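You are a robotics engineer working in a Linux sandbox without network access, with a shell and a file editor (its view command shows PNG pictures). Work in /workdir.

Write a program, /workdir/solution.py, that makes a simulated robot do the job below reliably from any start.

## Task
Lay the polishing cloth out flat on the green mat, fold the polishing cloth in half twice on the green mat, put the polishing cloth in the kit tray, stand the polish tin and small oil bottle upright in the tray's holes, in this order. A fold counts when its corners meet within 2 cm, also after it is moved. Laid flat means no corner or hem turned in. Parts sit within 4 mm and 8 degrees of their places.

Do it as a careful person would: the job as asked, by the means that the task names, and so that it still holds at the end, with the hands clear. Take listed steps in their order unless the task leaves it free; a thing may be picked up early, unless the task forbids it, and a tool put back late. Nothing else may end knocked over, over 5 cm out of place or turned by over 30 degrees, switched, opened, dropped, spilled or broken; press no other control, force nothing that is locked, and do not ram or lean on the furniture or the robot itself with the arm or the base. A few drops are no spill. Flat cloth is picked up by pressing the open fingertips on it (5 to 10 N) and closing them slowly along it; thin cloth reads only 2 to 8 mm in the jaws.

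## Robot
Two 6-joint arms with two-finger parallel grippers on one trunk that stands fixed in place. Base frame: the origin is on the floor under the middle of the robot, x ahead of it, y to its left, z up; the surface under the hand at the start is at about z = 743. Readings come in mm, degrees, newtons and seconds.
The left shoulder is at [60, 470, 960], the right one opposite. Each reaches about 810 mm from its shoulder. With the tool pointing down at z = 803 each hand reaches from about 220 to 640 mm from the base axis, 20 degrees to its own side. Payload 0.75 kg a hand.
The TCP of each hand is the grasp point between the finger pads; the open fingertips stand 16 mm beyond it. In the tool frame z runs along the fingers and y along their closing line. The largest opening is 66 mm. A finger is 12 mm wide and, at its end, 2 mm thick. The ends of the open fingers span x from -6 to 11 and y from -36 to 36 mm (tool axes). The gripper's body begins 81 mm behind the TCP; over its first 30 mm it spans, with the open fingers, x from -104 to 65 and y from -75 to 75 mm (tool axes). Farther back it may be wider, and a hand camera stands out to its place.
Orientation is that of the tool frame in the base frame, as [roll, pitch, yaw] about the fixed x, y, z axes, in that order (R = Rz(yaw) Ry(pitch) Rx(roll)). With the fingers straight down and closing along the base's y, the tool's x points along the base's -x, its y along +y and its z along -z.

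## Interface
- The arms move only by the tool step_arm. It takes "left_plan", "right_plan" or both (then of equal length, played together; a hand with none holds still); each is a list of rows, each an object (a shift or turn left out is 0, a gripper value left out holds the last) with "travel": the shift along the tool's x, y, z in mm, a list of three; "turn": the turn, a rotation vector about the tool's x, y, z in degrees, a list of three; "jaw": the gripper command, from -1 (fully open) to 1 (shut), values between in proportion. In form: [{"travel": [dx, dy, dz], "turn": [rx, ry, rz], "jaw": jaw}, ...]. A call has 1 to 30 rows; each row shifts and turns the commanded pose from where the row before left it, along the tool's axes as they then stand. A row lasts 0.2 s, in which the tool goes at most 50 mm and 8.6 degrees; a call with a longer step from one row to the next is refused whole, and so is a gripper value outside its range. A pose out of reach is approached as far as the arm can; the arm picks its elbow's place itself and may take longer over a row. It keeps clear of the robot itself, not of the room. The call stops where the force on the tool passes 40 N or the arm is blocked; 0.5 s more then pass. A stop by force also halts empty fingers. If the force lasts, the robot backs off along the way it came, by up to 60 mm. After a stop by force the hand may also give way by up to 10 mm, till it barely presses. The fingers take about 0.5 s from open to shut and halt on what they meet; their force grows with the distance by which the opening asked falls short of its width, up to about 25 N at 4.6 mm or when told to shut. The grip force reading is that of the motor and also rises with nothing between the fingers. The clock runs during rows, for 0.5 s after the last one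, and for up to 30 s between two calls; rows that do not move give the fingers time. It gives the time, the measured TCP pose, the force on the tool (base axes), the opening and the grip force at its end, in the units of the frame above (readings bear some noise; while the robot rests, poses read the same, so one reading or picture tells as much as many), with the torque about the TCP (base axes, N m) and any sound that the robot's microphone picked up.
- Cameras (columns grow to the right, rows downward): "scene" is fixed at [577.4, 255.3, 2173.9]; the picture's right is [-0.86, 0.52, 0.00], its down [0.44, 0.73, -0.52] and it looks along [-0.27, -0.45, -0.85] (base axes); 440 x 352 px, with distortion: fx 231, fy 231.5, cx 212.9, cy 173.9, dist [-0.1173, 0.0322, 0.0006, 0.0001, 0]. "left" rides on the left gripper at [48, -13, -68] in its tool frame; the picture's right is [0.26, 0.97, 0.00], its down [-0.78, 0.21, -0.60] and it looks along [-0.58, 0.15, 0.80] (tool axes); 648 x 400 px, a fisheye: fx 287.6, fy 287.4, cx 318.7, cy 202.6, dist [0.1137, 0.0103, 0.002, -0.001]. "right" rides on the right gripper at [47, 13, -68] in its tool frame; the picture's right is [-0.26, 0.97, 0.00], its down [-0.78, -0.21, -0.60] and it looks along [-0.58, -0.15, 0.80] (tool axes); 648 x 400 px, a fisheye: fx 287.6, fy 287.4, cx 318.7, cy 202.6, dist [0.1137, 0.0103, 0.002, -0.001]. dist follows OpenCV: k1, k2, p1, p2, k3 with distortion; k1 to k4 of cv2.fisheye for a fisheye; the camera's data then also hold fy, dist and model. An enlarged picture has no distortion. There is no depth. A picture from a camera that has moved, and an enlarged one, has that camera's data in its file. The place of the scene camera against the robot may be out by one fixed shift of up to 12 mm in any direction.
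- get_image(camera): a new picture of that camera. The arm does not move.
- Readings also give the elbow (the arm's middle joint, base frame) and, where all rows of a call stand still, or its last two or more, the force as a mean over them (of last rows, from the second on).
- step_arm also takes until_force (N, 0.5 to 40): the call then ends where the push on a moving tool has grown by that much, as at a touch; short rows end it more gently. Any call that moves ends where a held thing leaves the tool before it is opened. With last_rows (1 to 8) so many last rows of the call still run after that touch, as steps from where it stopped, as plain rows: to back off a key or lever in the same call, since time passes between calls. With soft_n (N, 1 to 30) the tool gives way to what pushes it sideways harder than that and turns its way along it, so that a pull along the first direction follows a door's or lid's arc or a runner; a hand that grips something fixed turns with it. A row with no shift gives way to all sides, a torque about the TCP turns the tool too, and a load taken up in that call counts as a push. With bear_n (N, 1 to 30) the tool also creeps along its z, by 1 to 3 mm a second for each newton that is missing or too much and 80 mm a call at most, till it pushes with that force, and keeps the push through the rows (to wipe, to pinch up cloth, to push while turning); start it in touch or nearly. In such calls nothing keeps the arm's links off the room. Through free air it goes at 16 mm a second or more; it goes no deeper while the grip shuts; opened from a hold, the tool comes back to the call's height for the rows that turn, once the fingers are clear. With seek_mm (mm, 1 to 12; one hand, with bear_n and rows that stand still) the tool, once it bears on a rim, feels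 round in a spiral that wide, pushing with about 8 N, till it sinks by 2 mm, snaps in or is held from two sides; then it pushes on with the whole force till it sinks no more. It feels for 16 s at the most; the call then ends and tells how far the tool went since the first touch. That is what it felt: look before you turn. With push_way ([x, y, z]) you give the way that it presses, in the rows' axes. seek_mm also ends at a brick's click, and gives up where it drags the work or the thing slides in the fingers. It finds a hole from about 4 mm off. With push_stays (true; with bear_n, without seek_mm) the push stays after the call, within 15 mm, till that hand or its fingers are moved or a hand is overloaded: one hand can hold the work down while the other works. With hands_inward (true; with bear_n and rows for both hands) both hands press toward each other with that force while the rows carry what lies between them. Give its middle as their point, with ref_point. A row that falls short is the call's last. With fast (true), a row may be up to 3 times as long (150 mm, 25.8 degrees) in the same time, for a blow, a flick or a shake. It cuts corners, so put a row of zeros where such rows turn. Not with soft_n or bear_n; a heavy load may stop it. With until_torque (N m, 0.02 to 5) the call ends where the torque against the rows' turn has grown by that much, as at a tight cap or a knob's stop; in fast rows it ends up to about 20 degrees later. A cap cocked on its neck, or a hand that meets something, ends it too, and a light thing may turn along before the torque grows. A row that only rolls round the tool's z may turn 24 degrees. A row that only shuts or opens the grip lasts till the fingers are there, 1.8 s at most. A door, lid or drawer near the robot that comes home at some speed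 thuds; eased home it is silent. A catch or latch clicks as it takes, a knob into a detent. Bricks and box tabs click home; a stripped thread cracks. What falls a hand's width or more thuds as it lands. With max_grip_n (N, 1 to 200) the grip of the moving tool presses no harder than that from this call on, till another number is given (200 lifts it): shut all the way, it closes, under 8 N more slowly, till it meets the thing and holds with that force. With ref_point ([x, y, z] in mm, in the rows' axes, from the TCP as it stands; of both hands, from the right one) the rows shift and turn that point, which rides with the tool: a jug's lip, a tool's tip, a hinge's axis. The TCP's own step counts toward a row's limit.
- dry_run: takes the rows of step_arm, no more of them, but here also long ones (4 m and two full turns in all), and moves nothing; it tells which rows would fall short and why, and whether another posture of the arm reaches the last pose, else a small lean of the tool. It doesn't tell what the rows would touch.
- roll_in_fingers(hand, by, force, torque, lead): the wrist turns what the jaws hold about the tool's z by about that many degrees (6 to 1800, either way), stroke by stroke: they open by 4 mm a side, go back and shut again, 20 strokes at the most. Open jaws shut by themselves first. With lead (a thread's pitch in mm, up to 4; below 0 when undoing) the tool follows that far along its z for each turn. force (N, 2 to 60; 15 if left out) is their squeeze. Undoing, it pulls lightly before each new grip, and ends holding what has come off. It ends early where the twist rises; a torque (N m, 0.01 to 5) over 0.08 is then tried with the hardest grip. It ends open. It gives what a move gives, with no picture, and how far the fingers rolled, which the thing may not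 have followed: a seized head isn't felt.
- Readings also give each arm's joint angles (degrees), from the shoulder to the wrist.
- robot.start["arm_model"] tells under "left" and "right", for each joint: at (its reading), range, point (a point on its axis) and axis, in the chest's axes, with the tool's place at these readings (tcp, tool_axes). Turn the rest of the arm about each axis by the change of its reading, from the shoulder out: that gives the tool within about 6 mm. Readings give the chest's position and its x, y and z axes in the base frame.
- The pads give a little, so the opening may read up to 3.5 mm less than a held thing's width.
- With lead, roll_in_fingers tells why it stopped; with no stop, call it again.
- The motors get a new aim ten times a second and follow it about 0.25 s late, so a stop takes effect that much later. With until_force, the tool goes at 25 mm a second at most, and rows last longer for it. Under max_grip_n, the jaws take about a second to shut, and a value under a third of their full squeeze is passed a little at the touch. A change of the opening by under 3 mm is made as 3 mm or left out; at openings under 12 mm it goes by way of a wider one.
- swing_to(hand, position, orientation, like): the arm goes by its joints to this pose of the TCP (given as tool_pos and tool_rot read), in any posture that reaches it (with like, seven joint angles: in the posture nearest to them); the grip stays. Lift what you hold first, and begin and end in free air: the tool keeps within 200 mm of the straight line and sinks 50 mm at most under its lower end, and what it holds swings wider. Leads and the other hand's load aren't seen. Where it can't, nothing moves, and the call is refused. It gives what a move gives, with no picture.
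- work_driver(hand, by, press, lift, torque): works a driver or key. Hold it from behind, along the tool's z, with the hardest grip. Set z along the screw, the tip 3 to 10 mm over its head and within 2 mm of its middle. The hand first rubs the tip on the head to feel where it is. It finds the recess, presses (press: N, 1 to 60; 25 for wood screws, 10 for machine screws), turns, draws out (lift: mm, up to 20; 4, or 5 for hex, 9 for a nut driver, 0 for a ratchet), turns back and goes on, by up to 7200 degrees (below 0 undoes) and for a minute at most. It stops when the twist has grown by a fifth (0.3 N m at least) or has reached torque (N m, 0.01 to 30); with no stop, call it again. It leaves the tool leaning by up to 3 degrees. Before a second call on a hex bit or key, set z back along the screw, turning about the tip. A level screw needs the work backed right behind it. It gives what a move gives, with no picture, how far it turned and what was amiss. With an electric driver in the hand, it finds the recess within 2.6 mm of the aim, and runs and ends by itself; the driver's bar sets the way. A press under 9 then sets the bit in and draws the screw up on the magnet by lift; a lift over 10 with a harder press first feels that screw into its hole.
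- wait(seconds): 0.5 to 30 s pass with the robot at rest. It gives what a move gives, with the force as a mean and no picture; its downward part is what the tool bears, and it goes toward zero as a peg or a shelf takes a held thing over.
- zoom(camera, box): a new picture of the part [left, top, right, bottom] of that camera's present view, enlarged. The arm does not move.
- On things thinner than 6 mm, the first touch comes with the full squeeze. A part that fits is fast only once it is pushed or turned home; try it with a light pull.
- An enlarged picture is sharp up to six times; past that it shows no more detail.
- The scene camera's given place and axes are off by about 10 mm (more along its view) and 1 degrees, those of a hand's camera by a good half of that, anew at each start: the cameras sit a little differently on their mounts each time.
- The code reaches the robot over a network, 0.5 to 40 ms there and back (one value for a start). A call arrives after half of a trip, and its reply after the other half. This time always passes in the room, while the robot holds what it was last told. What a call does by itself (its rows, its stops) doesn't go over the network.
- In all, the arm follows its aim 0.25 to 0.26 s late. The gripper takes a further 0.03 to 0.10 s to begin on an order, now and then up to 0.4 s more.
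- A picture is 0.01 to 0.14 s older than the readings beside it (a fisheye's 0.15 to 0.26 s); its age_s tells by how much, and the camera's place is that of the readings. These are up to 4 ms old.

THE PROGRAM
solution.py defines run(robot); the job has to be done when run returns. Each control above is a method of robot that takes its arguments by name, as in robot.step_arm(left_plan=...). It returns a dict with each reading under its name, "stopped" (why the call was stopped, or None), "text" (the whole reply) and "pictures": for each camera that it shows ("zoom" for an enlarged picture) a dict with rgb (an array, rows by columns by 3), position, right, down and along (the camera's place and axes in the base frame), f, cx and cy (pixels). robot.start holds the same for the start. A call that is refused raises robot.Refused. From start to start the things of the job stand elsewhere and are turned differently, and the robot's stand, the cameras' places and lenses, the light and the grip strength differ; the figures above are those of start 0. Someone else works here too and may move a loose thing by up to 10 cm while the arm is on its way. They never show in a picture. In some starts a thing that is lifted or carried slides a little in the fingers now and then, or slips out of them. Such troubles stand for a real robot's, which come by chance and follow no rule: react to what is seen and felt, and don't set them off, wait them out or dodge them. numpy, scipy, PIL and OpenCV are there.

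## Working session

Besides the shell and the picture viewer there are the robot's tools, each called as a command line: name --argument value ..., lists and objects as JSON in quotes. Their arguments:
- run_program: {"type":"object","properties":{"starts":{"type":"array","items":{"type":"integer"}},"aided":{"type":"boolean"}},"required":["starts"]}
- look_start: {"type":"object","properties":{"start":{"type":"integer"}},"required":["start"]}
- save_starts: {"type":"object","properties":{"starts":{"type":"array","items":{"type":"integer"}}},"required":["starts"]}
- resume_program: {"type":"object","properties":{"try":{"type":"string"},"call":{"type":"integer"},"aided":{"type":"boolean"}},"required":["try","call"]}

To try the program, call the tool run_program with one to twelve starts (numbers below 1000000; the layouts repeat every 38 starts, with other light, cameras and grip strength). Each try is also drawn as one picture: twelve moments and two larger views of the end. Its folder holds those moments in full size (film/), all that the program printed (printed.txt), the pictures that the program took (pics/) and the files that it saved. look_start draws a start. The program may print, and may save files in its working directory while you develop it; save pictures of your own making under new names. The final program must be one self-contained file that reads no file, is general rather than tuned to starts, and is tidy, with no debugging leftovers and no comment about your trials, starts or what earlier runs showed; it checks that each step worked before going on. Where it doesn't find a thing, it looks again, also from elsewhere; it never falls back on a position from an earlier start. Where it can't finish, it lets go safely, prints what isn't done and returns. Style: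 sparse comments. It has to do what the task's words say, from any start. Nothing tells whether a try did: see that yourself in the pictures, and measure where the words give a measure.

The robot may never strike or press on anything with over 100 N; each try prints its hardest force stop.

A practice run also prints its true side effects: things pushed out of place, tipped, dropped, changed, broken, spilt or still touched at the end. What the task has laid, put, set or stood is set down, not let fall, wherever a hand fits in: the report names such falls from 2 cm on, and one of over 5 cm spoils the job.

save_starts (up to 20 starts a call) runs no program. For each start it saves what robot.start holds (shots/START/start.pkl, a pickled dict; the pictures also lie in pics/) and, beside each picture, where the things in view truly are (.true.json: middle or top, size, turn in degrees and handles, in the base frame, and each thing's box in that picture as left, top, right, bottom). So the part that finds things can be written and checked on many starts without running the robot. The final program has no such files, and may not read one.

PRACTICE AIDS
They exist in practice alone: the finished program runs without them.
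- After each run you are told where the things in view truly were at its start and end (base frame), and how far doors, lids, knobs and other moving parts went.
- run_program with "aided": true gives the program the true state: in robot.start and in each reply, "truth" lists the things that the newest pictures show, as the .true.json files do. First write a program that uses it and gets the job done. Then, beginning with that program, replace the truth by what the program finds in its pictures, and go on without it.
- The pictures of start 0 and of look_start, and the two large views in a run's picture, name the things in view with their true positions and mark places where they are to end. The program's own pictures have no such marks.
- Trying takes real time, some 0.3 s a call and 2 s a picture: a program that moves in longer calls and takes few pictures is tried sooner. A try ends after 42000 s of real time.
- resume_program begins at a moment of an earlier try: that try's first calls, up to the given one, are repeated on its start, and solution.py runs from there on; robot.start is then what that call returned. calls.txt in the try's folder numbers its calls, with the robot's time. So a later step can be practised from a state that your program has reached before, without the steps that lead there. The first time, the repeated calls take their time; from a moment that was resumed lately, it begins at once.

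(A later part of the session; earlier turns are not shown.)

View /workdir/pics/a.png

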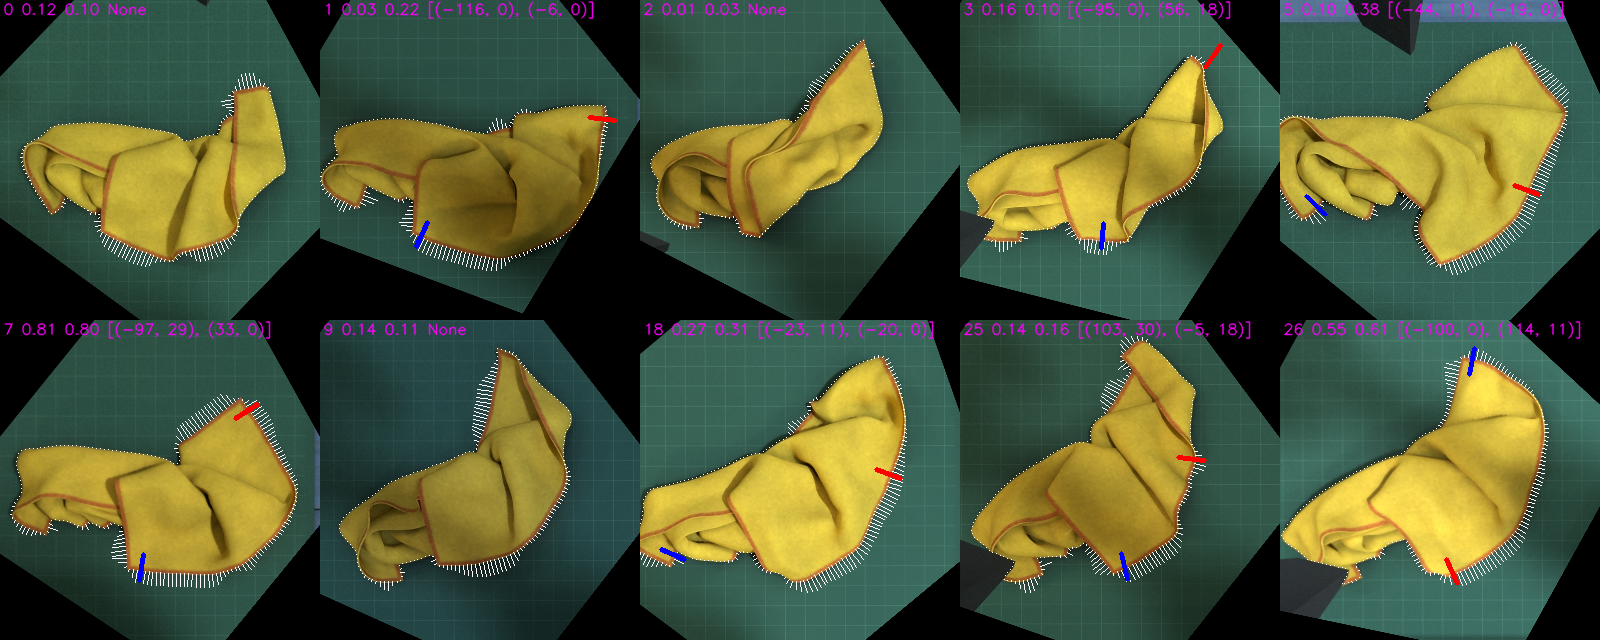

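```bash
cd /workdir && ls && ls src dev && wc -l src/* && cat build.sh exp.sh && cat src/a_geometry.py src/b_arm.py
```

```text
__pycache__
build.sh
dev
exp.sh
mont.py
old
pics
runs
shots
solution.py
src
start0
summ.py
dev:
__pycache__
cal.pkl
cam0.py
col.py
dry.py
e1.py
e10.py
e11.py
e12.py
e13.py
e14.py
e2.py
e3.py
e4.py
e5.py
e6.py
e7.py
e8.py
e9.py
ed.py
full.py
hook.py
k0.py
lg.sh
m.py
off.py
ov.py
t1.py
t10.py
t11.py
t12.py
t13.py
t14.py
t15.py
t16.py
t17.py
t18.py
t19.py
t2.py
t20.py
t21.py
t22.py
t23.py
t24.py
t25.py
t26.py
t27.py
t28.py
t29.py
t3.py
t30.py
t31.py
t32.py
t33.py
t4.py
t5.py
t6.py
t7.py
t8.py
t9.py
v0.py
z.py
zs.py

src:
a_geometry.py
b_arm.py
c_view.py
d_rig.py
e_clothsight.py
f_cloth.py
g_kitsight.py
h_kit.py
  140 src/a_geometry.py
  175 src/b_arm.py
  172 src/c_view.py
  327 src/d_rig.py
  132 src/e_clothsight.py
  210 src/f_cloth.py
  116 src/g_kitsight.py
  178 src/h_kit.py
 1450 total
#!/bin/bash
# joins the parts into dev/full.py
cd /workdir
python3 - <<'P'
import glob
open('dev/full.py','w').write('\n\n'.join(open(f).read() for f in sorted(glob.glob('src/*.py'))))
P
python3 -m py_compile dev/full.py
#!/bin/bash
# exp.sh file: solution.py = parts + hooks + experiment
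cd /workdir; ./build.sh && cat dev/full.py dev/hook.py $1 > solution.py && python3 -m py_compile solution.py
"""Spread, fold and pack a polishing cloth, then stand the tin and the bottle in the tray.

Places are given in the mat's frame: origin in the middle of its top, x away from the
robot, y to the robot's left, z up, in mm. Hand poses are those of the fingertips.
"""
import copy
import itertools

import cv2
import numpy as np
from scipy import ndimage
from scipy.optimize import least_squares
from scipy.spatial import cKDTree
from scipy.spatial.transform import Rotation

HANDS = ("left", "right")
SIDE = {"left": 1, "right": -1}
OTHER = {"left": "right", "right": "left"}
UP = np.array([0.0, 0.0, 1.0])

TIP = 16.0
FULL_GAP = 66.0
MAT_HEIGHT = 743.0
MAT_HALF = np.array([228.0, 238.0])
GRID_PITCH = 20.0
GRID_ORIGIN = np.array([10.0, 0.0])
CLOTH = 326.0


class Failure(Exception):
    """A step that could not be done."""


# ---------------------------------------------------------------- geometry

def unit(v):
    v = np.asarray(v, float)
    return v / (np.linalg.norm(v, axis=-1, keepdims=True) + 1e-12)


def norm(v):
    return np.linalg.norm(v, axis=-1)


def perp(v):
    return np.stack([-v[..., 1], v[..., 0]], -1)


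def heading(degrees):
    a = np.radians(degrees)
    return np.stack([np.cos(a), np.sin(a)], -1)


def bearing(v):
    return np.degrees(np.arctan2(v[..., 1], v[..., 0]))


def wrap(degrees):
    return (degrees + 180.0) % 360.0 - 180.0


def at(xy, z):
    return np.array([xy[0], xy[1], z], float)


def ring_of(centre, radius, z=0.0):
    return np.c_[centre[:2] + radius * heading(np.arange(0, 360, 30)), np.full(12, z)]


def box_of(centre, half):
    return np.array([at(centre[:2] + np.multiply(half, k), 0) for k in itertools.product((-1, 0, 1), repeat=2)])


def hull_of(points, margin):
    """Twelve points round the given ones, so far outside them."""
    ways = heading(np.arange(15, 360, 30))
    return np.c_[points[np.argmax(points[:, :2] @ ways.T, 0), :2] + margin * ways, np.zeros(12)]


def turn_about(axis, degrees):
    """Rotation matrices about a coordinate axis, for any shape of angles."""
    a = np.radians(degrees)
    i, j = (axis + 1) % 3, (axis + 2) % 3
    R = np.zeros(np.shape(a) + (3, 3))
    R[..., axis, axis] = 1
    R[..., i, i] = R[..., j, j] = np.cos(a)
    R[..., j, i] = np.sin(a)
    R[..., i, j] = -np.sin(a)
    return R


def rot_y(degrees):
    return turn_about(1, degrees)


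def rot_z(degrees):
    return turn_about(2, degrees)


def rot_vec(degrees):
    return Rotation.from_rotvec(degrees, degrees=True).as_matrix()


def vec_rot(R):
    return Rotation.from_matrix(R).as_rotvec(degrees=True)


def frame(p, R=np.eye(3)):
    T = np.zeros(np.shape(R)[:-2] + (4, 4))
    T[..., :3, :3], T[..., :3, 3], T[..., 3, 3] = R, p, 1
    return T


def shifted(T, by):
    return frame(T[..., :3, 3] + by, T[..., :3, :3])


def apply(T, points):
    return np.asarray(points, float) @ T[:3, :3].T + T[:3, 3]


def between(A, B, t):
    R = A[:3, :3] @ rot_vec(t * vec_rot(A[:3, :3].T @ B[:3, :3]))
    return frame(A[:3, 3] + t * (B[:3, 3] - A[:3, 3]), R)


def along(way, marks):
    """Poses at fractional indices into a list of poses."""
    return np.array([between(way[int(m)], way[int(m) + 1], m % 1) for m in marks - 1e-9])


def leg_lengths(ways, step, turn):
    """How many steps of this size and turn each leg of the hands' ways takes."""
    return np.max([[max(norm(B[:3, 3] - A[:3, 3]) / step, norm(vec_rot(A[:3, :3].T @ B[:3, :3])) / turn, 1e-3)
                    for A, B in zip(way, way[1:])] for way in ways.values()], 0)


def hand_pose(p, yaw, tilt=0.0):
    """Fingertips at p, level with each other, pointing down and by tilt toward yaw."""
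    return frame(p, rot_z(yaw) @ rot_y(180.0 - np.asarray(tilt, float)))
# ---------------------------------------------------------------- arms

class Arm:
    """Kinematics of one arm, as read and as calibrated against the mat."""

    # joint offsets, camera mount shift and turn, sag of shoulder and elbow
    PRIOR = np.array([1.2, 1, 1, 3, 2, 3, 6, 6, 10, 0.5, 0.5, 0.5, 0.3, 0.3])
    # balls (x, y, z from the fingertips, radius) that cover the hand; the first two are the fingers
    BALLS = np.array([[0, 16, -24, 22], [0, -16, -24, 22], [0, 25, -68, 34], [0, -25, -68, 34],
                      [0, 42, -116, 42], [0, -42, -116, 42], [0, 0, -166, 48], [0, 0, -216, 48],
                      [-76, 0, -108, 40], [40, 0, -98, 28]], float)
    RADII = np.r_[BALLS[:, 3], [45] * 4]
    # how far each joint stays off its command: degrees, degrees per burden, degrees per N m
    FRICTION = np.array([0.3, 0.0, 0.25, 0.15, 0.13, 0.33])
    DRAG = np.array([0.0, 0.55, 0.27, 0.0, 0.0, 0.0])
    SAG = np.array([0.0, 0.95, 0.6, 0.0, 0.0, 0.0])
    SOFTNESS = np.array([0.3, 0.28, 0.24, 0.6, 0.24, 0.0])

    def __init__(self, hand, start):
        model = start["arm_model"][hand]
        points = np.array(model["point"])
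        upper = points[3] - points[1]
        self.hand = hand
        self.spin = np.sign(model["axis"][0][2])
        self.shoulder = points[1] + np.round(start["chest position"])
        self.links = norm(upper), norm(points[5] - points[3]), norm(model["tcp"] - points[5]) + TIP
        self.crook = np.degrees(np.arccos(upper[2] / norm(upper))) - model["at"][1]
        self.limits = np.delete(model["range"], 2, 0)
        self.base = np.eye(4)
        self.errors = np.zeros(len(self.PRIOR))
        self.read(start)
        self.mount = np.linalg.inv(self.chain(self.joints)) @ camera_frame(start["pictures"][hand])
        self.command = self.joints - 0.7 * self.SAG * self.burden(self.joints)
        self.goal = self.joints.copy()
        self.lead = np.zeros(6)
        self.bias = np.zeros(6)

    def read(self, reply):
        key = self.hand + "_"
        if key + "tool_pos" not in reply:
            return
        R = Rotation.from_euler("xyz", reply[key + "tool_rot"], degrees=True).as_matrix()
        self.joints = self.unchain(frame(reply[key + "tool_pos"] + TIP * R[:, 2], R))
        self.force = np.array(reply.get(key + "mean force", reply[key + "wrist_force"]))
        self.gap = reply[key + "finger_gap"]

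    def chain(self, q):
        """Fingertip pose in the base frame for joint angles q."""
        q = np.moveaxis(q, -1, 0)
        swivel = rot_z(self.spin * q[0])
        upper = swivel @ rot_y(q[1] + self.crook)
        fore = swivel @ rot_y(q[1] + q[2])
        tool = fore @ rot_z(self.spin * q[3]) @ rot_y(q[4]) @ rot_z(self.spin * q[5])
        tip = sum(R[..., 2] * length for R, length in zip((upper, fore, tool), self.links))
        return frame(self.shoulder + tip, tool)

    def unchain(self, T):
        """Joint angles for fingertip poses in the base frame; out of reach the arm is straight."""
        a, b, c = self.links
        wrist = T[..., :3, 3] - c * T[..., :3, 2] - self.shoulder
        bend = np.arccos(np.clip((norm(wrist) ** 2 - a * a - b * b) / (2 * a * b), -1, 1))
        lean = np.arctan2(norm(wrist[..., :2]), wrist[..., 2])
        lean = lean - np.arctan2(b * np.sin(bend), a + b * np.cos(bend))
        swivel, lean, bend = bearing(wrist), np.degrees(lean), np.degrees(bend)
        M = np.swapaxes(rot_z(swivel) @ rot_y(lean + bend), -1, -2) @ T[..., :3, :3]
        pitch = np.degrees(np.arccos(np.clip(M[..., 2, 2], -1, 1)))
        roll = np.degrees(np.arctan2(M[..., 2, 1], -M[..., 2, 0]))
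        return np.stack([self.spin * swivel, lean - self.crook, bend + self.crook,
                         self.spin * bearing(M[..., 2]), pitch, self.spin * roll], -1)

    def burden(self, q):
        """How heavily the arm's weight bears on each joint."""
        load = np.zeros(q.shape)
        load[..., 2] = np.sin(np.radians(q[..., 1] + q[..., 2]))
        load[..., 1] = np.sin(np.radians(q[..., 1] + self.crook)) + 0.7 * load[..., 2]
        return load

    def offsets(self, q):
        return self.errors[:6] + np.r_[0, self.errors[12:], 0, 0, 0] * (self.burden(q) - [0, 1.4, 0.9, 0, 0, 0])

    def aim(self, q, press):
        """The command that takes the joints on to q, and there presses down with so many newtons."""
        self.lead = self.lead + np.minimum(np.abs(q - self.goal) / 0.4, 1) * (np.sign(q - self.goal) - self.lead)
        self.goal = q
        burden = self.burden(q)
        levers = np.degrees(self.chain(q) - self.chain(q + np.eye(6)))[:, 2, 3] / 1000
        friction = self.lead * (self.FRICTION + self.DRAG * np.abs(burden))
        return q + self.bias + friction - self.SAG * burden + self.SOFTNESS * levers * press

    def place(self, q):
        """True fingertip pose in the mat's frame for the readings q."""
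        return self.base @ self.chain(q + self.offsets(q))

    def solve(self, T):
        q = self.unchain(np.linalg.inv(self.base) @ T)
        return q - self.offsets(q)

    def margin(self, T):
        """Degrees by which poses keep off joint limits and singular postures."""
        q = self.solve(T)
        low = np.maximum(self.limits[:, 0] + 4, [-120, -30, 32, -100, 14, -170])
        high = np.minimum(self.limits[:, 1] - 2, [120, 70, 165, 100, 124, 170])
        return np.minimum(q - low, high - q).min(-1)

    def balls(self, q):
        """Centres of the balls that cover hand and forearm."""
        T = self.place(q)
        hand = self.BALLS[:, :3] @ np.swapaxes(T[..., :3, :3], -1, -2) + T[..., None, :3, 3]
        forearm = (rot_z(self.spin * q[..., 0]) @ rot_y(q[..., 1] + q[..., 2]))[..., None, :, 2]
        return np.concatenate([hand, hand[..., 7:8, :] - forearm * np.arange(60, 250, 60)[:, None]], -2)

    @property
    def home(self):
        p = at(self.root + [290, -SIDE[self.hand] * 90], 250)
        return hand_pose(p, self.outward(p))

    @property
    def eye(self):
        return self.mount @ frame(self.errors[6:9], rot_vec(self.errors[9:12]))

    @property
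    def pose(self):
        return self.place(self.joints)

    @property
    def target(self):
        return self.place(self.goal)

    @property
    def root(self):
        return apply(self.base, self.shoulder)[:2]

    def outward(self, p):
        return bearing(np.asarray(p)[..., :2] - self.root)


class Calibration:
    """Fits the robot's stand, joint offsets and camera mounts to views of the mat."""

    STAND = np.array([-450.0, -30.0, -MAT_HEIGHT, 0.0])
    STAND_PRIOR = np.array([300.0, 300.0, 1.0, 1.0])
    FLOOR = np.diag(np.square([0.6] * 3 + [0.15] * 3))

    def __init__(self, arms):
        self.arms = arms
        self.shots = {hand: [] for hand in HANDS}
        self.state = np.zeros(4 + 2 * len(Arm.PRIOR))
        self.assign(self.state)

    def assign(self, state):
        stand = self.STAND + self.STAND_PRIOR * state[:4]
        for hand, errors in zip(HANDS, state[4:].reshape(2, -1)):
            self.arms[hand].base = frame(stand[:3], rot_z(stand[3]))
            self.arms[hand].errors = Arm.PRIOR * errors

    def add(self, hand, camera, covariance):
        weight = np.linalg.cholesky(np.linalg.inv(covariance + self.FLOOR)).T
        self.shots[hand].append((self.arms[hand].joints, camera, weight))

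    def fit(self):
        shots = {hand: [np.array(column) for column in zip(*rows)]
                 for hand, rows in self.shots.items() if rows}

        def residuals(state):
            self.assign(state)
            out = [state]
            for hand, (joints, cameras, weights) in shots.items():
                model = self.arms[hand].place(joints) @ self.arms[hand].eye
                turn = vec_rot(model[:, :3, :3] @ np.swapaxes(cameras[:, :3, :3], 1, 2))
                miss = np.einsum("nij,nj->ni", weights, np.c_[(model - cameras)[:, :3, 3], turn])
                out.append((miss / (1 + (norm(miss)[:, None] / 6) ** 2) ** 0.25).ravel())
            return np.concatenate(out)

        self.state = least_squares(residuals, self.state, method="lm", ftol=1e-3).x
        self.assign(self.state)
```

```bash
cd /workdir && cat src/c_view.py src/d_rig.py
```

```text
# ---------------------------------------------------------------- pictures

MAT_CHROMA = np.array([0.52, 0.29])


def camera_frame(picture):
    u, _, v = np.linalg.svd(np.array([picture[k] for k in ("right", "down", "along")], float).T)
    return frame(picture["position"], u @ v)


def disc(radius):
    size = 2 * int(round(radius)) + 1
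    return cv2.getStructuringElement(cv2.MORPH_ELLIPSE, (size, size))


def shrink(mask, radius):
    return cv2.erode(mask.astype(np.uint8), disc(radius)) > 0


def grow(mask, radius):
    return cv2.dilate(mask.astype(np.uint8), disc(radius)) > 0


def blur(image, sigma):
    return cv2.GaussianBlur(image.astype(np.float32), (0, 0), sigma)


class Lens:
    def __init__(self, picture):
        self.size = np.array(picture["rgb"].shape[1::-1])
        self.focal = np.array([picture["f"], picture.get("fy", picture["f"])])
        self.centre = np.array([picture["cx"], picture["cy"]]) - 0.5
        self.angles = np.linspace(0, 1.45, 3000)
        k = picture.get("dist", np.zeros(5))
        if picture.get("model") == "fisheye":
            self.radii = self.angles * np.polyval([*k[3::-1], 1], self.angles ** 2)
        else:
            r = np.tan(self.angles)
            self.radii = np.maximum.accumulate(r * np.polyval([k[4], k[1], k[0], 1], r * r))

    def pixels(self, points):
        angle = np.arctan2(norm(points[..., :2]), points[..., 2])
        radius = np.interp(angle, self.angles, self.radii)
        return unit(points[..., :2]) * radius[..., None] * self.focal + self.centre

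    def rays(self, pixels):
        flat = (np.asarray(pixels, float) - self.centre) / self.focal
        angle = np.interp(norm(flat), self.radii, self.angles)[..., None]
        return np.concatenate([unit(flat) * np.sin(angle), np.cos(angle)], -1)


class View:
    """A picture with its camera's pose and its colours as logs of green over red and blue."""

    def __init__(self, picture, pose, cast=None):
        self.rgb = np.asarray(picture["rgb"])
        self.lens = Lens(picture)
        self.pose = pose
        logs = np.log(blur(self.rgb, 0.9) + 3)
        self.light = logs[..., 1]
        chroma = self.light[..., None] - logs[..., ::2]
        sample = chroma[::3, ::3][self.light[::3, ::3] > 3.6] - MAT_CHROMA
        if cast is None:
            green = sample[(np.abs(sample.sum(1)) < 0.24) & (np.abs(sample[:, 0] - sample[:, 1]) < 0.8)]
            cast = np.median(green, 0) if len(green) > 300 else np.zeros(2)
        self.cast = cast
        for radius in (0.12, 0.08):
            near = sample[norm(sample - self.cast) < radius]
            if len(near) > 1000:
                self.cast = np.median(near, 0)
        chroma = chroma - self.cast.astype(np.float32)
        self.over_red, self.over_blue = chroma[..., 0], chroma[..., 1]
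        self.mat = (norm(chroma - MAT_CHROMA) < 0.17) & (self.light > 3.3)

    def project(self, points):
        return self.lens.pixels(apply(np.linalg.inv(self.pose), points))

    def sample(self, layer, points):
        index = np.moveaxis(self.project(points)[..., ::-1], -1, 0)
        return ndimage.map_coordinates(layer, index, order=1, mode="nearest")

    def ground(self, pixels, z=0.0):
        """Where the pixels' rays meet the level z."""
        d = self.lens.rays(pixels) @ self.pose[:3, :3].T
        return self.pose[:3, 3] + d * ((z - self.pose[2, 3]) / np.minimum(d[..., 2], -1e-3))[..., None]


def grid_points(view):
    """Points on the mat's printed lines: pixels, normals and weights."""
    grey = blur(np.log(view.rgb.sum(2, dtype=np.float32) + 10), 1.5)
    gy, gx = np.gradient(grey)
    gxy, gxx = np.gradient(gx)
    gyy = np.gradient(gy, axis=0)
    spread = np.hypot(gxx - gyy, 2 * gxy)
    curve = (spread - gxx - gyy) / 2
    strength = np.minimum(curve, spread)
    normal = heading(np.degrees(np.arctan2(-2 * gxy, gyy - gxx)) / 2)
    offset = (gx * normal[..., 0] + gy * normal[..., 1]) / np.maximum(curve, 1e-6)
    keep = shrink(grow(view.mat, 1), 5) & (np.abs(offset) < 0.6) & (strength > 0)
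    keep[:3] = keep[-3:] = keep[:, :3] = keep[:, -3:] = False
    if keep.sum() < 300:
        return None
    keep &= strength > np.percentile(strength[keep], 55)
    pixels = np.argwhere(keep)[:, ::-1] + normal[keep] * offset[keep][:, None]
    return pixels, normal[keep], np.minimum(strength[keep] / np.percentile(strength[keep], 70), 1) ** 2


def fit_grid(view, shift_sigma, turn_sigma):
    """Camera pose and covariance that put the printed lines on the grid, up to whole cells."""
    found = grid_points(view)
    if found is None:
        return None
    pixels, normals, weights = found
    points = view.ground(pixels)
    along = np.abs(unit(view.ground(pixels + perp(normals)) - points))
    across = np.eye(3)[(along[:, 0] > along[:, 1]).astype(int)]
    scale = np.abs(((view.ground(pixels + normals) - points) * across).sum(1))
    keep = ((along * across).sum(1) < 0.35) & (scale < 3)
    if keep.sum() < 250:
        return None
    pixels, weights, across, scale, points = (a[keep] for a in (pixels, weights, across, scale, points))
    rays = view.lens.rays(pixels)

    def off_line(p):
        d = ((p[:, :2] - GRID_ORIGIN) * across[:, :2]).sum(1)
        return (d + GRID_PITCH / 2) % GRID_PITCH - GRID_PITCH / 2

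    seeds = points[::max(1, len(points) // 150), :2]
    distances = norm(seeds[:, None] - points[None, :, :2])
    window = np.exp(-0.5 * (distances / 28) ** 2) * weights
    phases = window @ (np.exp(2j * np.pi * off_line(points) / GRID_PITCH)[:, None] * across[:, :2])
    best = np.argmax(np.abs(phases).min(1) / np.sqrt(window.sum(1) + 10))
    pose = shifted(view.pose, at(-np.angle(phases[best]) / (2 * np.pi) * GRID_PITCH, 0))
    prior = np.diag([shift_sigma ** -2.0] * 3 + [turn_sigma ** -2.0] * 3)
    total = np.zeros(6)
    for radius, cut in zip((35, 35, 50, 50, 70, 70, 100, 100, 140, 190, 250, 350, 700, 700, 700),
                           (5, 4, 4, 3, 3, 3, 3, 2, 2, 2, 2, 2, 1, 0.5, 0.5)):
        d = rays @ pose[:3, :3].T
        reach = d * (-pose[2, 3] / np.minimum(d[:, 2:], -1e-3))
        miss = off_line(pose[:3, 3] + reach)
        slope = across - UP * ((reach * across).sum(1) / reach[:, 2])[:, None]
        J = np.c_[slope, np.radians(np.cross(reach, slope))]
        w = np.clip(1 - (miss / (cut + 1.2 * scale)) ** 2, 0, 1) ** 2
        w *= 0.3 * weights * (distances[best] < radius) / (scale ** 2 + 0.1)
        information = J.T @ (J * w[:, None]) + prior
        step = -np.linalg.solve(information, J.T @ (w * miss) + prior @ total)
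        total += step
        pose = frame(pose[:3, 3] + step[:3], rot_vec(step[3:]) @ pose[:3, :3])
    agree = (weights * np.cos(2 * np.pi * miss / GRID_PITCH)) @ across[:, :2]
    if (agree / (weights @ across[:, :2] + 10)).min() < 0.5:
        return None
    return pose, np.linalg.inv(information)


def fit_cells(view, pose, span):
    """Whole-cell shifts of the camera that fit the mat's edges about equally well."""
    v, u = np.mgrid[2:view.rgb.shape[0]:3, 2:view.rgb.shape[1]:3]
    d = view.lens.rays(np.stack([u, v], -1)) @ pose[:3, :3].T
    points = pose[:2, 3] - d[..., :2] * pose[2, 3] / np.minimum(d[..., 2:], -1e-3)
    near = np.abs(points).max(-1) < 400 + span
    bench = (view.over_blue < -0.02) & (view.over_red > 0.08) & (view.light > 4)
    on, off = (points[shrink(mask, 2)[v, u] & near] for mask in (view.mat, bench))
    shifts = GRID_PITCH * np.arange(-(span // GRID_PITCH), span // GRID_PITCH + 1)

    def inside(p, slack):
        x, y = (np.abs(p[:, a] + shifts[:, None]) < MAT_HALF[a] + slack for a in (0, 1))
        return x.astype(np.float32) @ y.astype(np.float32).T

    wrong = len(on) - inside(on, 3) + inside(off, -3)
    if wrong.min() > 0.03 * len(on):
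        return np.zeros((0, 2))
    return shifts[np.argwhere(wrong < wrong.min() + 8)]
# ---------------------------------------------------------------- moving and looking

class Rig:
    """Both arms and their cameras."""

    PLATE_EDGE = np.array([182.0, 0.0, 835.0])
    LEANS = np.moveaxis(np.mgrid[-90:91:6.0, -90:91:6.0], 0, -1)

    def __init__(self, robot):
        self.robot = robot
        self.arms = {hand: Arm(hand, robot.start) for hand in HANDS}
        self.lenses = {hand: Lens(robot.start["pictures"][hand]) for hand in HANDS}
        self.calibration = Calibration(self.arms)
        self.casts = {}
        self.things = {}
        self.at_rest = True

    @property
    def front(self):
        """The spot before the robot where both hands work best."""
        return (self.arms["left"].root + self.arms["right"].root) / 2 + [370, 0]

    def send(self, joints, gaps=None, **options):
        """Plays rows of joint commands; returns why the robot stopped, if it did."""
        count = max(len(rows) for rows in joints.values())
        for first in range(0, count, 30):
            plans, sent = {}, {}
            for hand, rows in joints.items():
                arm = self.arms[hand]
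                index = np.arange(first, min(first + 30, count))
                sent[hand] = np.vstack([arm.command, np.asarray(rows)[np.minimum(index, len(rows) - 1)]])
                tools = arm.chain(sent[hand]) @ frame(-TIP * UP)
                plan = [{"travel": step[:3, 3].tolist(), "turn": vec_rot(step[:3, :3]).tolist()}
                        for step in np.linalg.inv(tools[:-1]) @ tools[1:]]
                if gaps and hand in gaps:
                    openings = np.atleast_1d(gaps[hand])
                    for row, i in zip(plan, index):
                        row["jaw"] = float(1 - 2 * openings[min(i, len(openings) - 1)] / FULL_GAP)
                plans[hand + "_plan"] = plan
            reply = self.robot.step_arm(**plans, **options)
            self.at_rest = False
            for hand, arm in self.arms.items():
                arm.read(reply)
                if hand in sent:
                    arm.command = sent[hand][-1]
                    if reply["stopped"]:
                        arm.command, arm.goal, arm.lead = arm.joints.copy(), arm.joints.copy(), np.zeros(6)
            if reply["stopped"]:
                return reply["stopped"]
        return None

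    def follow(self, joints, gaps=None, press=0.0):
        """Follows joint paths; gaps and press may change from row to row."""
        return self.send({hand: [self.arms[hand].aim(*row) for row in zip(path, np.broadcast_to(press, len(path)))]
                          for hand, path in joints.items()}, gaps)

    def jaws(self, hands, gaps, press=0.0):
        """Takes the jaws through these gaps, with the hands standing still."""
        return self.follow({hand: [self.arms[hand].goal] * len(gaps) for hand in hands}, dict.fromkeys(hands, gaps), press)

    def room(self, hand, joints):
        """Clearance of an arm from the bench, the robot's own plate and the things about."""
        arm = self.arms[hand]
        balls = arm.balls(joints)
        plate = apply(arm.base, self.PLATE_EDGE)
        gaps = [balls[..., 2:, 2] - arm.RADII[2:], norm(np.maximum((balls - plate)[..., ::2], 0)) - arm.RADII]
        for centre, half, top in self.things.values():
            outside = np.concatenate([np.abs(balls[..., :2] - centre) - half, balls[..., 2:] - top], -1)
            gaps.append(norm(np.maximum(outside, 0)) - arm.RADII)
        return np.concatenate(gaps, -1).min(-1)

    def apart(self, joints):
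        """Clearance between the arms; one that is not named stands still."""
        left, right = (arm.balls(joints.get(hand, arm.goal)) for hand, arm in self.arms.items())
        gaps = norm(left[..., :, None, :] - right[..., None, :, :]) - Arm.RADII - Arm.RADII[:, None]
        return gaps.min((-1, -2))

    def feasible(self, poses, slack=0.0):
        """Which of the hands' poses are within reach and clear of everything."""
        joints = {hand: self.arms[hand].solve(T) for hand, T in poses.items()}
        ok = self.apart(joints) > 10 - 5 * slack
        for hand, T in poses.items():
            ok = ok & (self.arms[hand].margin(T) > -slack) & (self.room(hand, joints[hand]) > 6 - 3 * slack)
        return ok

    def clear_above(self, hand, poses):
        """Which poses the hand can go straight down to, with the other one at rest."""
        away = {OTHER[hand]: self.arms[OTHER[hand]].home}
        return np.all([self.feasible({hand: shifted(poses, z * UP), **away}) for z in (-2, 65)], 0)

    def move(self, ways, speed=150.0, gaps=None, rest=0, ease=False, close=False):
        """Moves the hands together along straight lines through their lists of poses.

        A close move is a short one that is meant to come near things."""
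        ways = {hand: [self.arms[hand].target, *np.reshape(way, (-1, 4, 4))] for hand, way in ways.items()}
        times = np.r_[0, np.cumsum(leg_lengths(ways, 0.2 * speed, 6))]
        count = int(np.ceil(times[-1])) + 3 * ease
        pace = np.minimum(np.minimum(np.arange(count), np.arange(count)[::-1]) + 1, 4 if ease else 1)
        ticks = np.r_[np.cumsum(pace) / pace.sum(), np.ones(rest)] * times[-1]
        poses = {hand: along(way, np.interp(ticks, times, np.arange(len(times)))) for hand, way in ways.items()}
        if not close and not self.feasible({hand: T[min(2, count - 1):] for hand, T in poses.items()}, slack=3).all():
            raise Failure("a move was out of reach or in the way of something")
        return self.follow({hand: self.arms[hand].solve(T) for hand, T in poses.items()}, gaps)

    def settle(self, hand, pose, tolerance):
        """Comes down to a pose aslant, so that the joints' friction repeats, till the hand is there."""
        arm = self.arms[hand]
        for _ in range(4):
            self.move({hand: [shifted(pose, at(6 * heading(arm.outward(pose[:3, 3]) + 90), 14)), pose]}, 45, close=True)
            self.trim([hand])
            if norm((arm.pose - pose)[:2, 3]) < tolerance:
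                return

    def seek(self, hand):
        """Lets the robot feel for a hole with what the hand holds."""
        arm = self.arms[hand]
        self.send({hand: [arm.command] * 3}, bear_n=6, seek_mm=5)
        arm.command, arm.goal = arm.joints.copy(), arm.joints.copy()

    def strains(self, hand, ideal, partner=None):
        """Costs of a grid of leans from an ideal pose, and the grid's two axes.

        With the other hand's fingertips at partner, leaning about the line to it is cheap."""
        arm, point = self.arms[hand], ideal[:3, 3]
        line = heading(arm.outward(point)) if partner is None else (partner - point)[:2]
        axes = unit([at(line, 0), at(perp(line), 0)])
        poses = frame(point, rot_vec(self.LEANS.reshape(-1, 2) @ axes) @ ideal[:3, :3])
        joints = arm.solve(poses)
        if partner is None:
            spare = self.apart({hand: joints}) - 20
        else:
            spare = norm(line) / 2 - 7 - ((arm.balls(joints) - point) @ axes[0] + arm.RADII)[:, :len(arm.BALLS)].max(1)
        short = np.maximum([4 - arm.margin(poses), 6 - self.room(hand, joints) / 2, -spare / 2], 0).sum(0)
        costs = norm(self.LEANS / [70, 70 if partner is None else 40]) ** 2
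        return costs + 0.3 * short.reshape(costs.shape) ** 2, axes

    def leaning(self, hand, ideals, partners):
        """Poses near the ideal ones that lean smoothly, and no more than reach and room need."""
        costs, axes = zip(*(self.strains(hand, T, partner) for T, partner in zip(ideals, partners)))
        size = len(self.LEANS)
        totals = [(norm(self.LEANS) / 16) ** 2 + costs[0]]
        steps = -(norm(self.LEANS[size // 2 - 2:size // 2 + 3, size // 2 - 2:size // 2 + 3]) / 16) ** 2
        for cost in costs[1:]:
            totals.append(ndimage.grey_erosion(totals[-1], structure=steps, mode="nearest") + cost)
        leans = []
        for total in totals[::-1]:
            step = (norm(self.LEANS - leans[-1]) / 16) ** 2 if leans else 0
            leans.append(self.LEANS.reshape(-1, 2)[np.argmin(total + step)])
        leans = ndimage.gaussian_filter1d(leans[::-1], 0.7, axis=0, mode="nearest")
        return frame(ideals[:, :3, 3], rot_vec(np.einsum("ni,nij->nj", leans, axes)) @ ideals[:, :3, :3])

    def steer(self, ways):
        """Close-set poses along lists of ideal poses, leant to stay within reach."""
        ways = {hand: [self.arms[hand].target, *np.reshape(way, (-1, 4, 4))] for hand, way in ways.items()}
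        counts = np.ceil(leg_lengths(ways, 22, 8))
        marks = np.concatenate([leg + np.arange(1, count + 1) / count for leg, count in enumerate(counts)])
        ideals = {hand: along(way, marks) for hand, way in ways.items()}
        return {hand: self.leaning(hand, T, ideals[OTHER[hand]][:, :3, 3] if len(ways) == 2 else [None] * len(T))
                for hand, T in ideals.items()}

    def route(self, stages):
        """Joint paths through these stages, or None if they come too near something."""
        here = {hand: arm.goal for hand, arm in self.arms.items()}
        legs = []
        for stage in stages:
            count = 1
            for hand, end in stage.items():
                tools = self.arms[hand].chain(np.linspace(here[hand], end, 21))
                steps = np.linalg.inv(tools[:-1]) @ tools[1:]
                count = max(count, norm(steps[:, :3, 3]).max() / 1.9, norm(vec_rot(steps[:, :3, :3])).max() / 0.31)
            ticks = np.cumsum(np.r_[0, np.ones(int(count + 0.4)), 0.5, 0.15])[:, None]
            legs.append({hand: q + (stage.get(hand, q) - q) * ticks / ticks[-1] for hand, q in here.items()})
            here.update(stage)
            checks = [(self.apart(legs[-1]), 25)]
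            for hand in stage:
                checks.append((self.room(hand, legs[-1][hand]), 25))
                checks.append((self.arms[hand].place(legs[-1][hand])[:, 2, 3], 100))
            if any(gaps.min() < min(wanted, gaps[0] - 3, gaps[-1] - 3) for gaps, wanted in checks):
                return None
        moving = {hand for stage in stages for hand in stage}
        return {hand: np.vstack([leg[hand][1:] for leg in legs]) for hand in moving}

    def swing(self, poses, gaps=None):
        """Moves the hands through free air by their joints, by a detour if need be."""
        ends = {hand: self.arms[hand].solve(pose) for hand, pose in poses.items()}
        homes = {hand: self.arms[hand].solve(self.arms[hand].home) for hand in poses}
        singly = [{hand: end} for hand, end in ends.items()]
        plans = [[ends], singly, singly[::-1]]
        for share in (0.15, 0.3, 0.6, 1.0):
            plans.append([{hand: share * homes[hand] + (1 - share) * (self.arms[hand].goal + end) / 2
                           for hand, end in ends.items()}, ends])
        for order in itertools.permutations(poses):
            backs = [{hand: np.r_[self.arms[hand].goal[0], homes[hand][1:5], self.arms[hand].goal[5]]} for hand in order]
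            fronts = {hand: np.r_[end[0], homes[hand][1:5], end[5]] for hand, end in ends.items()}
            plans.append([*backs, fronts, *singly])
        for stages in plans:
            joints = self.route(stages)
            if joints:
                stopped = self.follow(joints, gaps)
                if stopped:
                    raise Failure("an arm was stopped on its way")
                self.trim(joints, 0.5)
                return
        raise Failure("no clear way for the arms")

    def withdraw(self, hands=HANDS):
        """Raises the hands and takes them to their places of rest."""
        low = {hand: self.arms[hand] for hand in hands if self.arms[hand].target[2, 3] < 60}
        if low:
            self.move({hand: shifted(arm.target, UP * (70 - arm.target[2, 3])) for hand, arm in low.items()})
        away = {hand: self.arms[hand].home for hand in hands if not np.allclose(self.arms[hand].target, self.arms[hand].home, atol=1)}
        if away:
            self.swing(away)

    def trim(self, hands, share=1.0):
        """After a move in free air, makes up for what the hands fell short by."""
        for hand in hands:
            arm = self.arms[hand]
            arm.bias = np.clip(arm.bias + share * (arm.goal - arm.joints), -1.5, 1.5)

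    def pause(self, seconds=0.5):
        reply = self.robot.wait(seconds=seconds)
        self.at_rest = True
        for arm in self.arms.values():
            arm.read(reply)

    def look(self, hand, learn=True):
        """A picture from a hand; where the mat is in it, the calibration learns from it."""
        arm = self.arms[hand]
        if not self.at_rest:
            self.pause()
        picture = self.robot.get_image(camera=hand)["pictures"][hand]
        view = View(picture, arm.pose @ arm.eye, self.casts.get(hand))
        known = len(self.calibration.shots[hand])
        found = learn and fit_grid(view, *((15, 5) if known < 4 else (4, 1)))
        if not found:
            return view
        pose, covariance = found
        self.casts[hand] = view.cast
        shifts = fit_cells(view, pose, 300 if known < 1 else 60)
        strays = norm(shifts + pose[:2, 3] - view.pose[:2, 3])
        if len(shifts) == 1 and known < 4 or len(shifts) and known >= 3 and strays.min() < 7:
            view.pose = shifted(pose, at(shifts[np.argmin(strays)], 0))
            self.calibration.add(hand, view.pose, covariance)
            self.calibration.fit()
        return view

    def zoom(self, hand, view, points):
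        """An enlarged picture of the part of a view, just taken, that holds these points."""
        pixels = view.project(points)
        low, high = np.maximum(pixels.min(0), 0), np.minimum(pixels.max(0), view.lens.size)
        if (high - low).min() < 10:
            return view
        picture = self.robot.zoom(camera=hand, box=[int(x) for x in (*low, *high)])["pictures"]["zoom"]
        return View(picture, view.pose, view.cast)

    def viewpoint(self, hand, point, distance, yaw, slant, row=85):
        """Hand pose that shows the point in this picture row, looking along yaw at this slant."""
        arm, lens = self.arms[hand], self.lenses[hand]
        ray = arm.eye[:3, :3] @ lens.rays([lens.centre[0], row])
        right = unit(arm.eye[:3, 0] - ray * (ray @ arm.eye[:3, 0]))
        sight = hand_pose(point, yaw, slant)[..., :3, :3]
        R = sight @ np.array([np.cross(right, ray), right, ray])
        return frame(point - distance * sight[..., 2] - R @ arm.eye[:3, 3], R)

    def hidden(self, hand, poses, points, joints):
        """For each pose, the share of the points that its camera misses, with the other arm at joints."""
        arm, other, lens = self.arms[hand], self.arms[OTHER[hand]], self.lenses[hand]
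        eyes = (poses @ arm.eye)[:, None, :3, 3]
        sights = unit(points - eyes)
        rays = sights @ poses[:, :3, :3]
        outside = (np.abs(lens.pixels(rays @ arm.eye[:3, :3]) - lens.size / 2) > lens.size / 2 - 6).any(-1)
        jaws = arm.eye[:3, 3] + rays * ((np.sign(rays[..., 1:2]) * 32 - arm.eye[1, 3]) / rays[..., 1:2])
        fingers = (jaws[..., 2] < 3) & (np.abs(jaws[..., 0]) < 12 - 0.25 * jaws[..., 2])
        plate = apply(arm.base, self.PLATE_EDGE) - eyes
        ledge = sights[..., 0] * plate[..., 2] / sights[..., 2] < plate[..., 0]
        limbs = (norm(np.cross(other.balls(joints) - eyes[:, :, None], sights[:, :, None])) < other.RADII).any(-1)
        return (outside | fingers | ledge | limbs).mean(1)

    def lookout(self, hand, points, turn=0.0, partner=None):
        """A near and steep pose from which the hand sees the points, with the other hand at partner."""
        arm, other = self.arms[hand], self.arms[OTHER[hand]]
        centre = (points.min(0) + points.max(0)) / 2
        turns, slants, distances = (a.ravel() for a in np.mgrid[-45:46:15, 16:65:6, 220:561:40])
        poses = np.vstack([self.viewpoint(hand, centre, distances[:, None], arm.outward(centre) + turn + turns, slants, row)
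                           for row in (90, 115, 140)])
        cost = np.tile(slants + 0.3 * np.abs(turns) + distances / 10, 3)
        partner = other.target if partner is None else partner
        joints = {hand: arm.solve(poses), other.hand: other.solve(partner)}
        ok = (arm.margin(poses) > 1) & (self.room(hand, joints[hand]) > 25) & (self.apart(joints) > 35)
        if not ok.any():
            return None
        return poses[ok][np.argmin(cost[ok] + 250 * self.hidden(hand, poses[ok], points, joints[other.hand]))]

    def inspect(self, hand, points, turn=0.0):
        """Takes a hand to where it sees the points; returns an enlarged view of them, or None."""
        pose = self.lookout(hand, points, turn)
        if pose is None:
            return None
        self.swing({hand: pose}, {hand: FULL_GAP})
        return self.zoom(hand, self.look(hand), np.vstack([ring_of(p, 20, z) for p in points for z in (0, 60)]))

    def calibrate(self):
        """Looks at the mat from a spread of postures."""
        # x and y of the point looked at, distance, turn from the arm's direction, slant
        stations = [(0, 60, 450, 0, 22), (-40, 120, 380, 50, 15), (40, 130, 380, -45, 20),
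                    (-120, 170, 260, 85, 15), (60, 180, 260, 0, 35), (-130, 170, 240, -70, 15),
                    (-140, 170, 230, 0, -12), (-60, 100, 420, 20, 10), (0, 150, 330, -20, 30),
                    (-100, 150, 300, 40, 25), (-80, 140, 300, -50, 5)]
        for x, y, distance, turn, slant in stations:
            poses = {}
            for hand, arm in self.arms.items():
                point = np.array([x, SIDE[hand] * y, 0.0])
                options = self.viewpoint(hand, point, distance, arm.outward(point) + SIDE[hand] * turn,
                                         slant + np.arange(0, 30, 5))
                options = options[(arm.margin(options) > 0) & (self.room(hand, arm.solve(options)) > 15)]
                if len(options) and len(self.calibration.shots[hand]) < 7:
                    poses[hand] = options[0]
            if len(poses) == 2 and not self.feasible(poses):
                hand = min(HANDS, key=lambda h: -len(self.calibration.shots[h]))
                poses[hand] = self.arms[hand].home
            if poses and self.feasible(poses):
                self.swing(poses, dict.fromkeys(poses, FULL_GAP))
                for hand in poses:
                    self.look(hand)
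        if min(len(shots) for shots in self.calibration.shots.values()) < 4:
            raise Failure("the green mat was not found")
```

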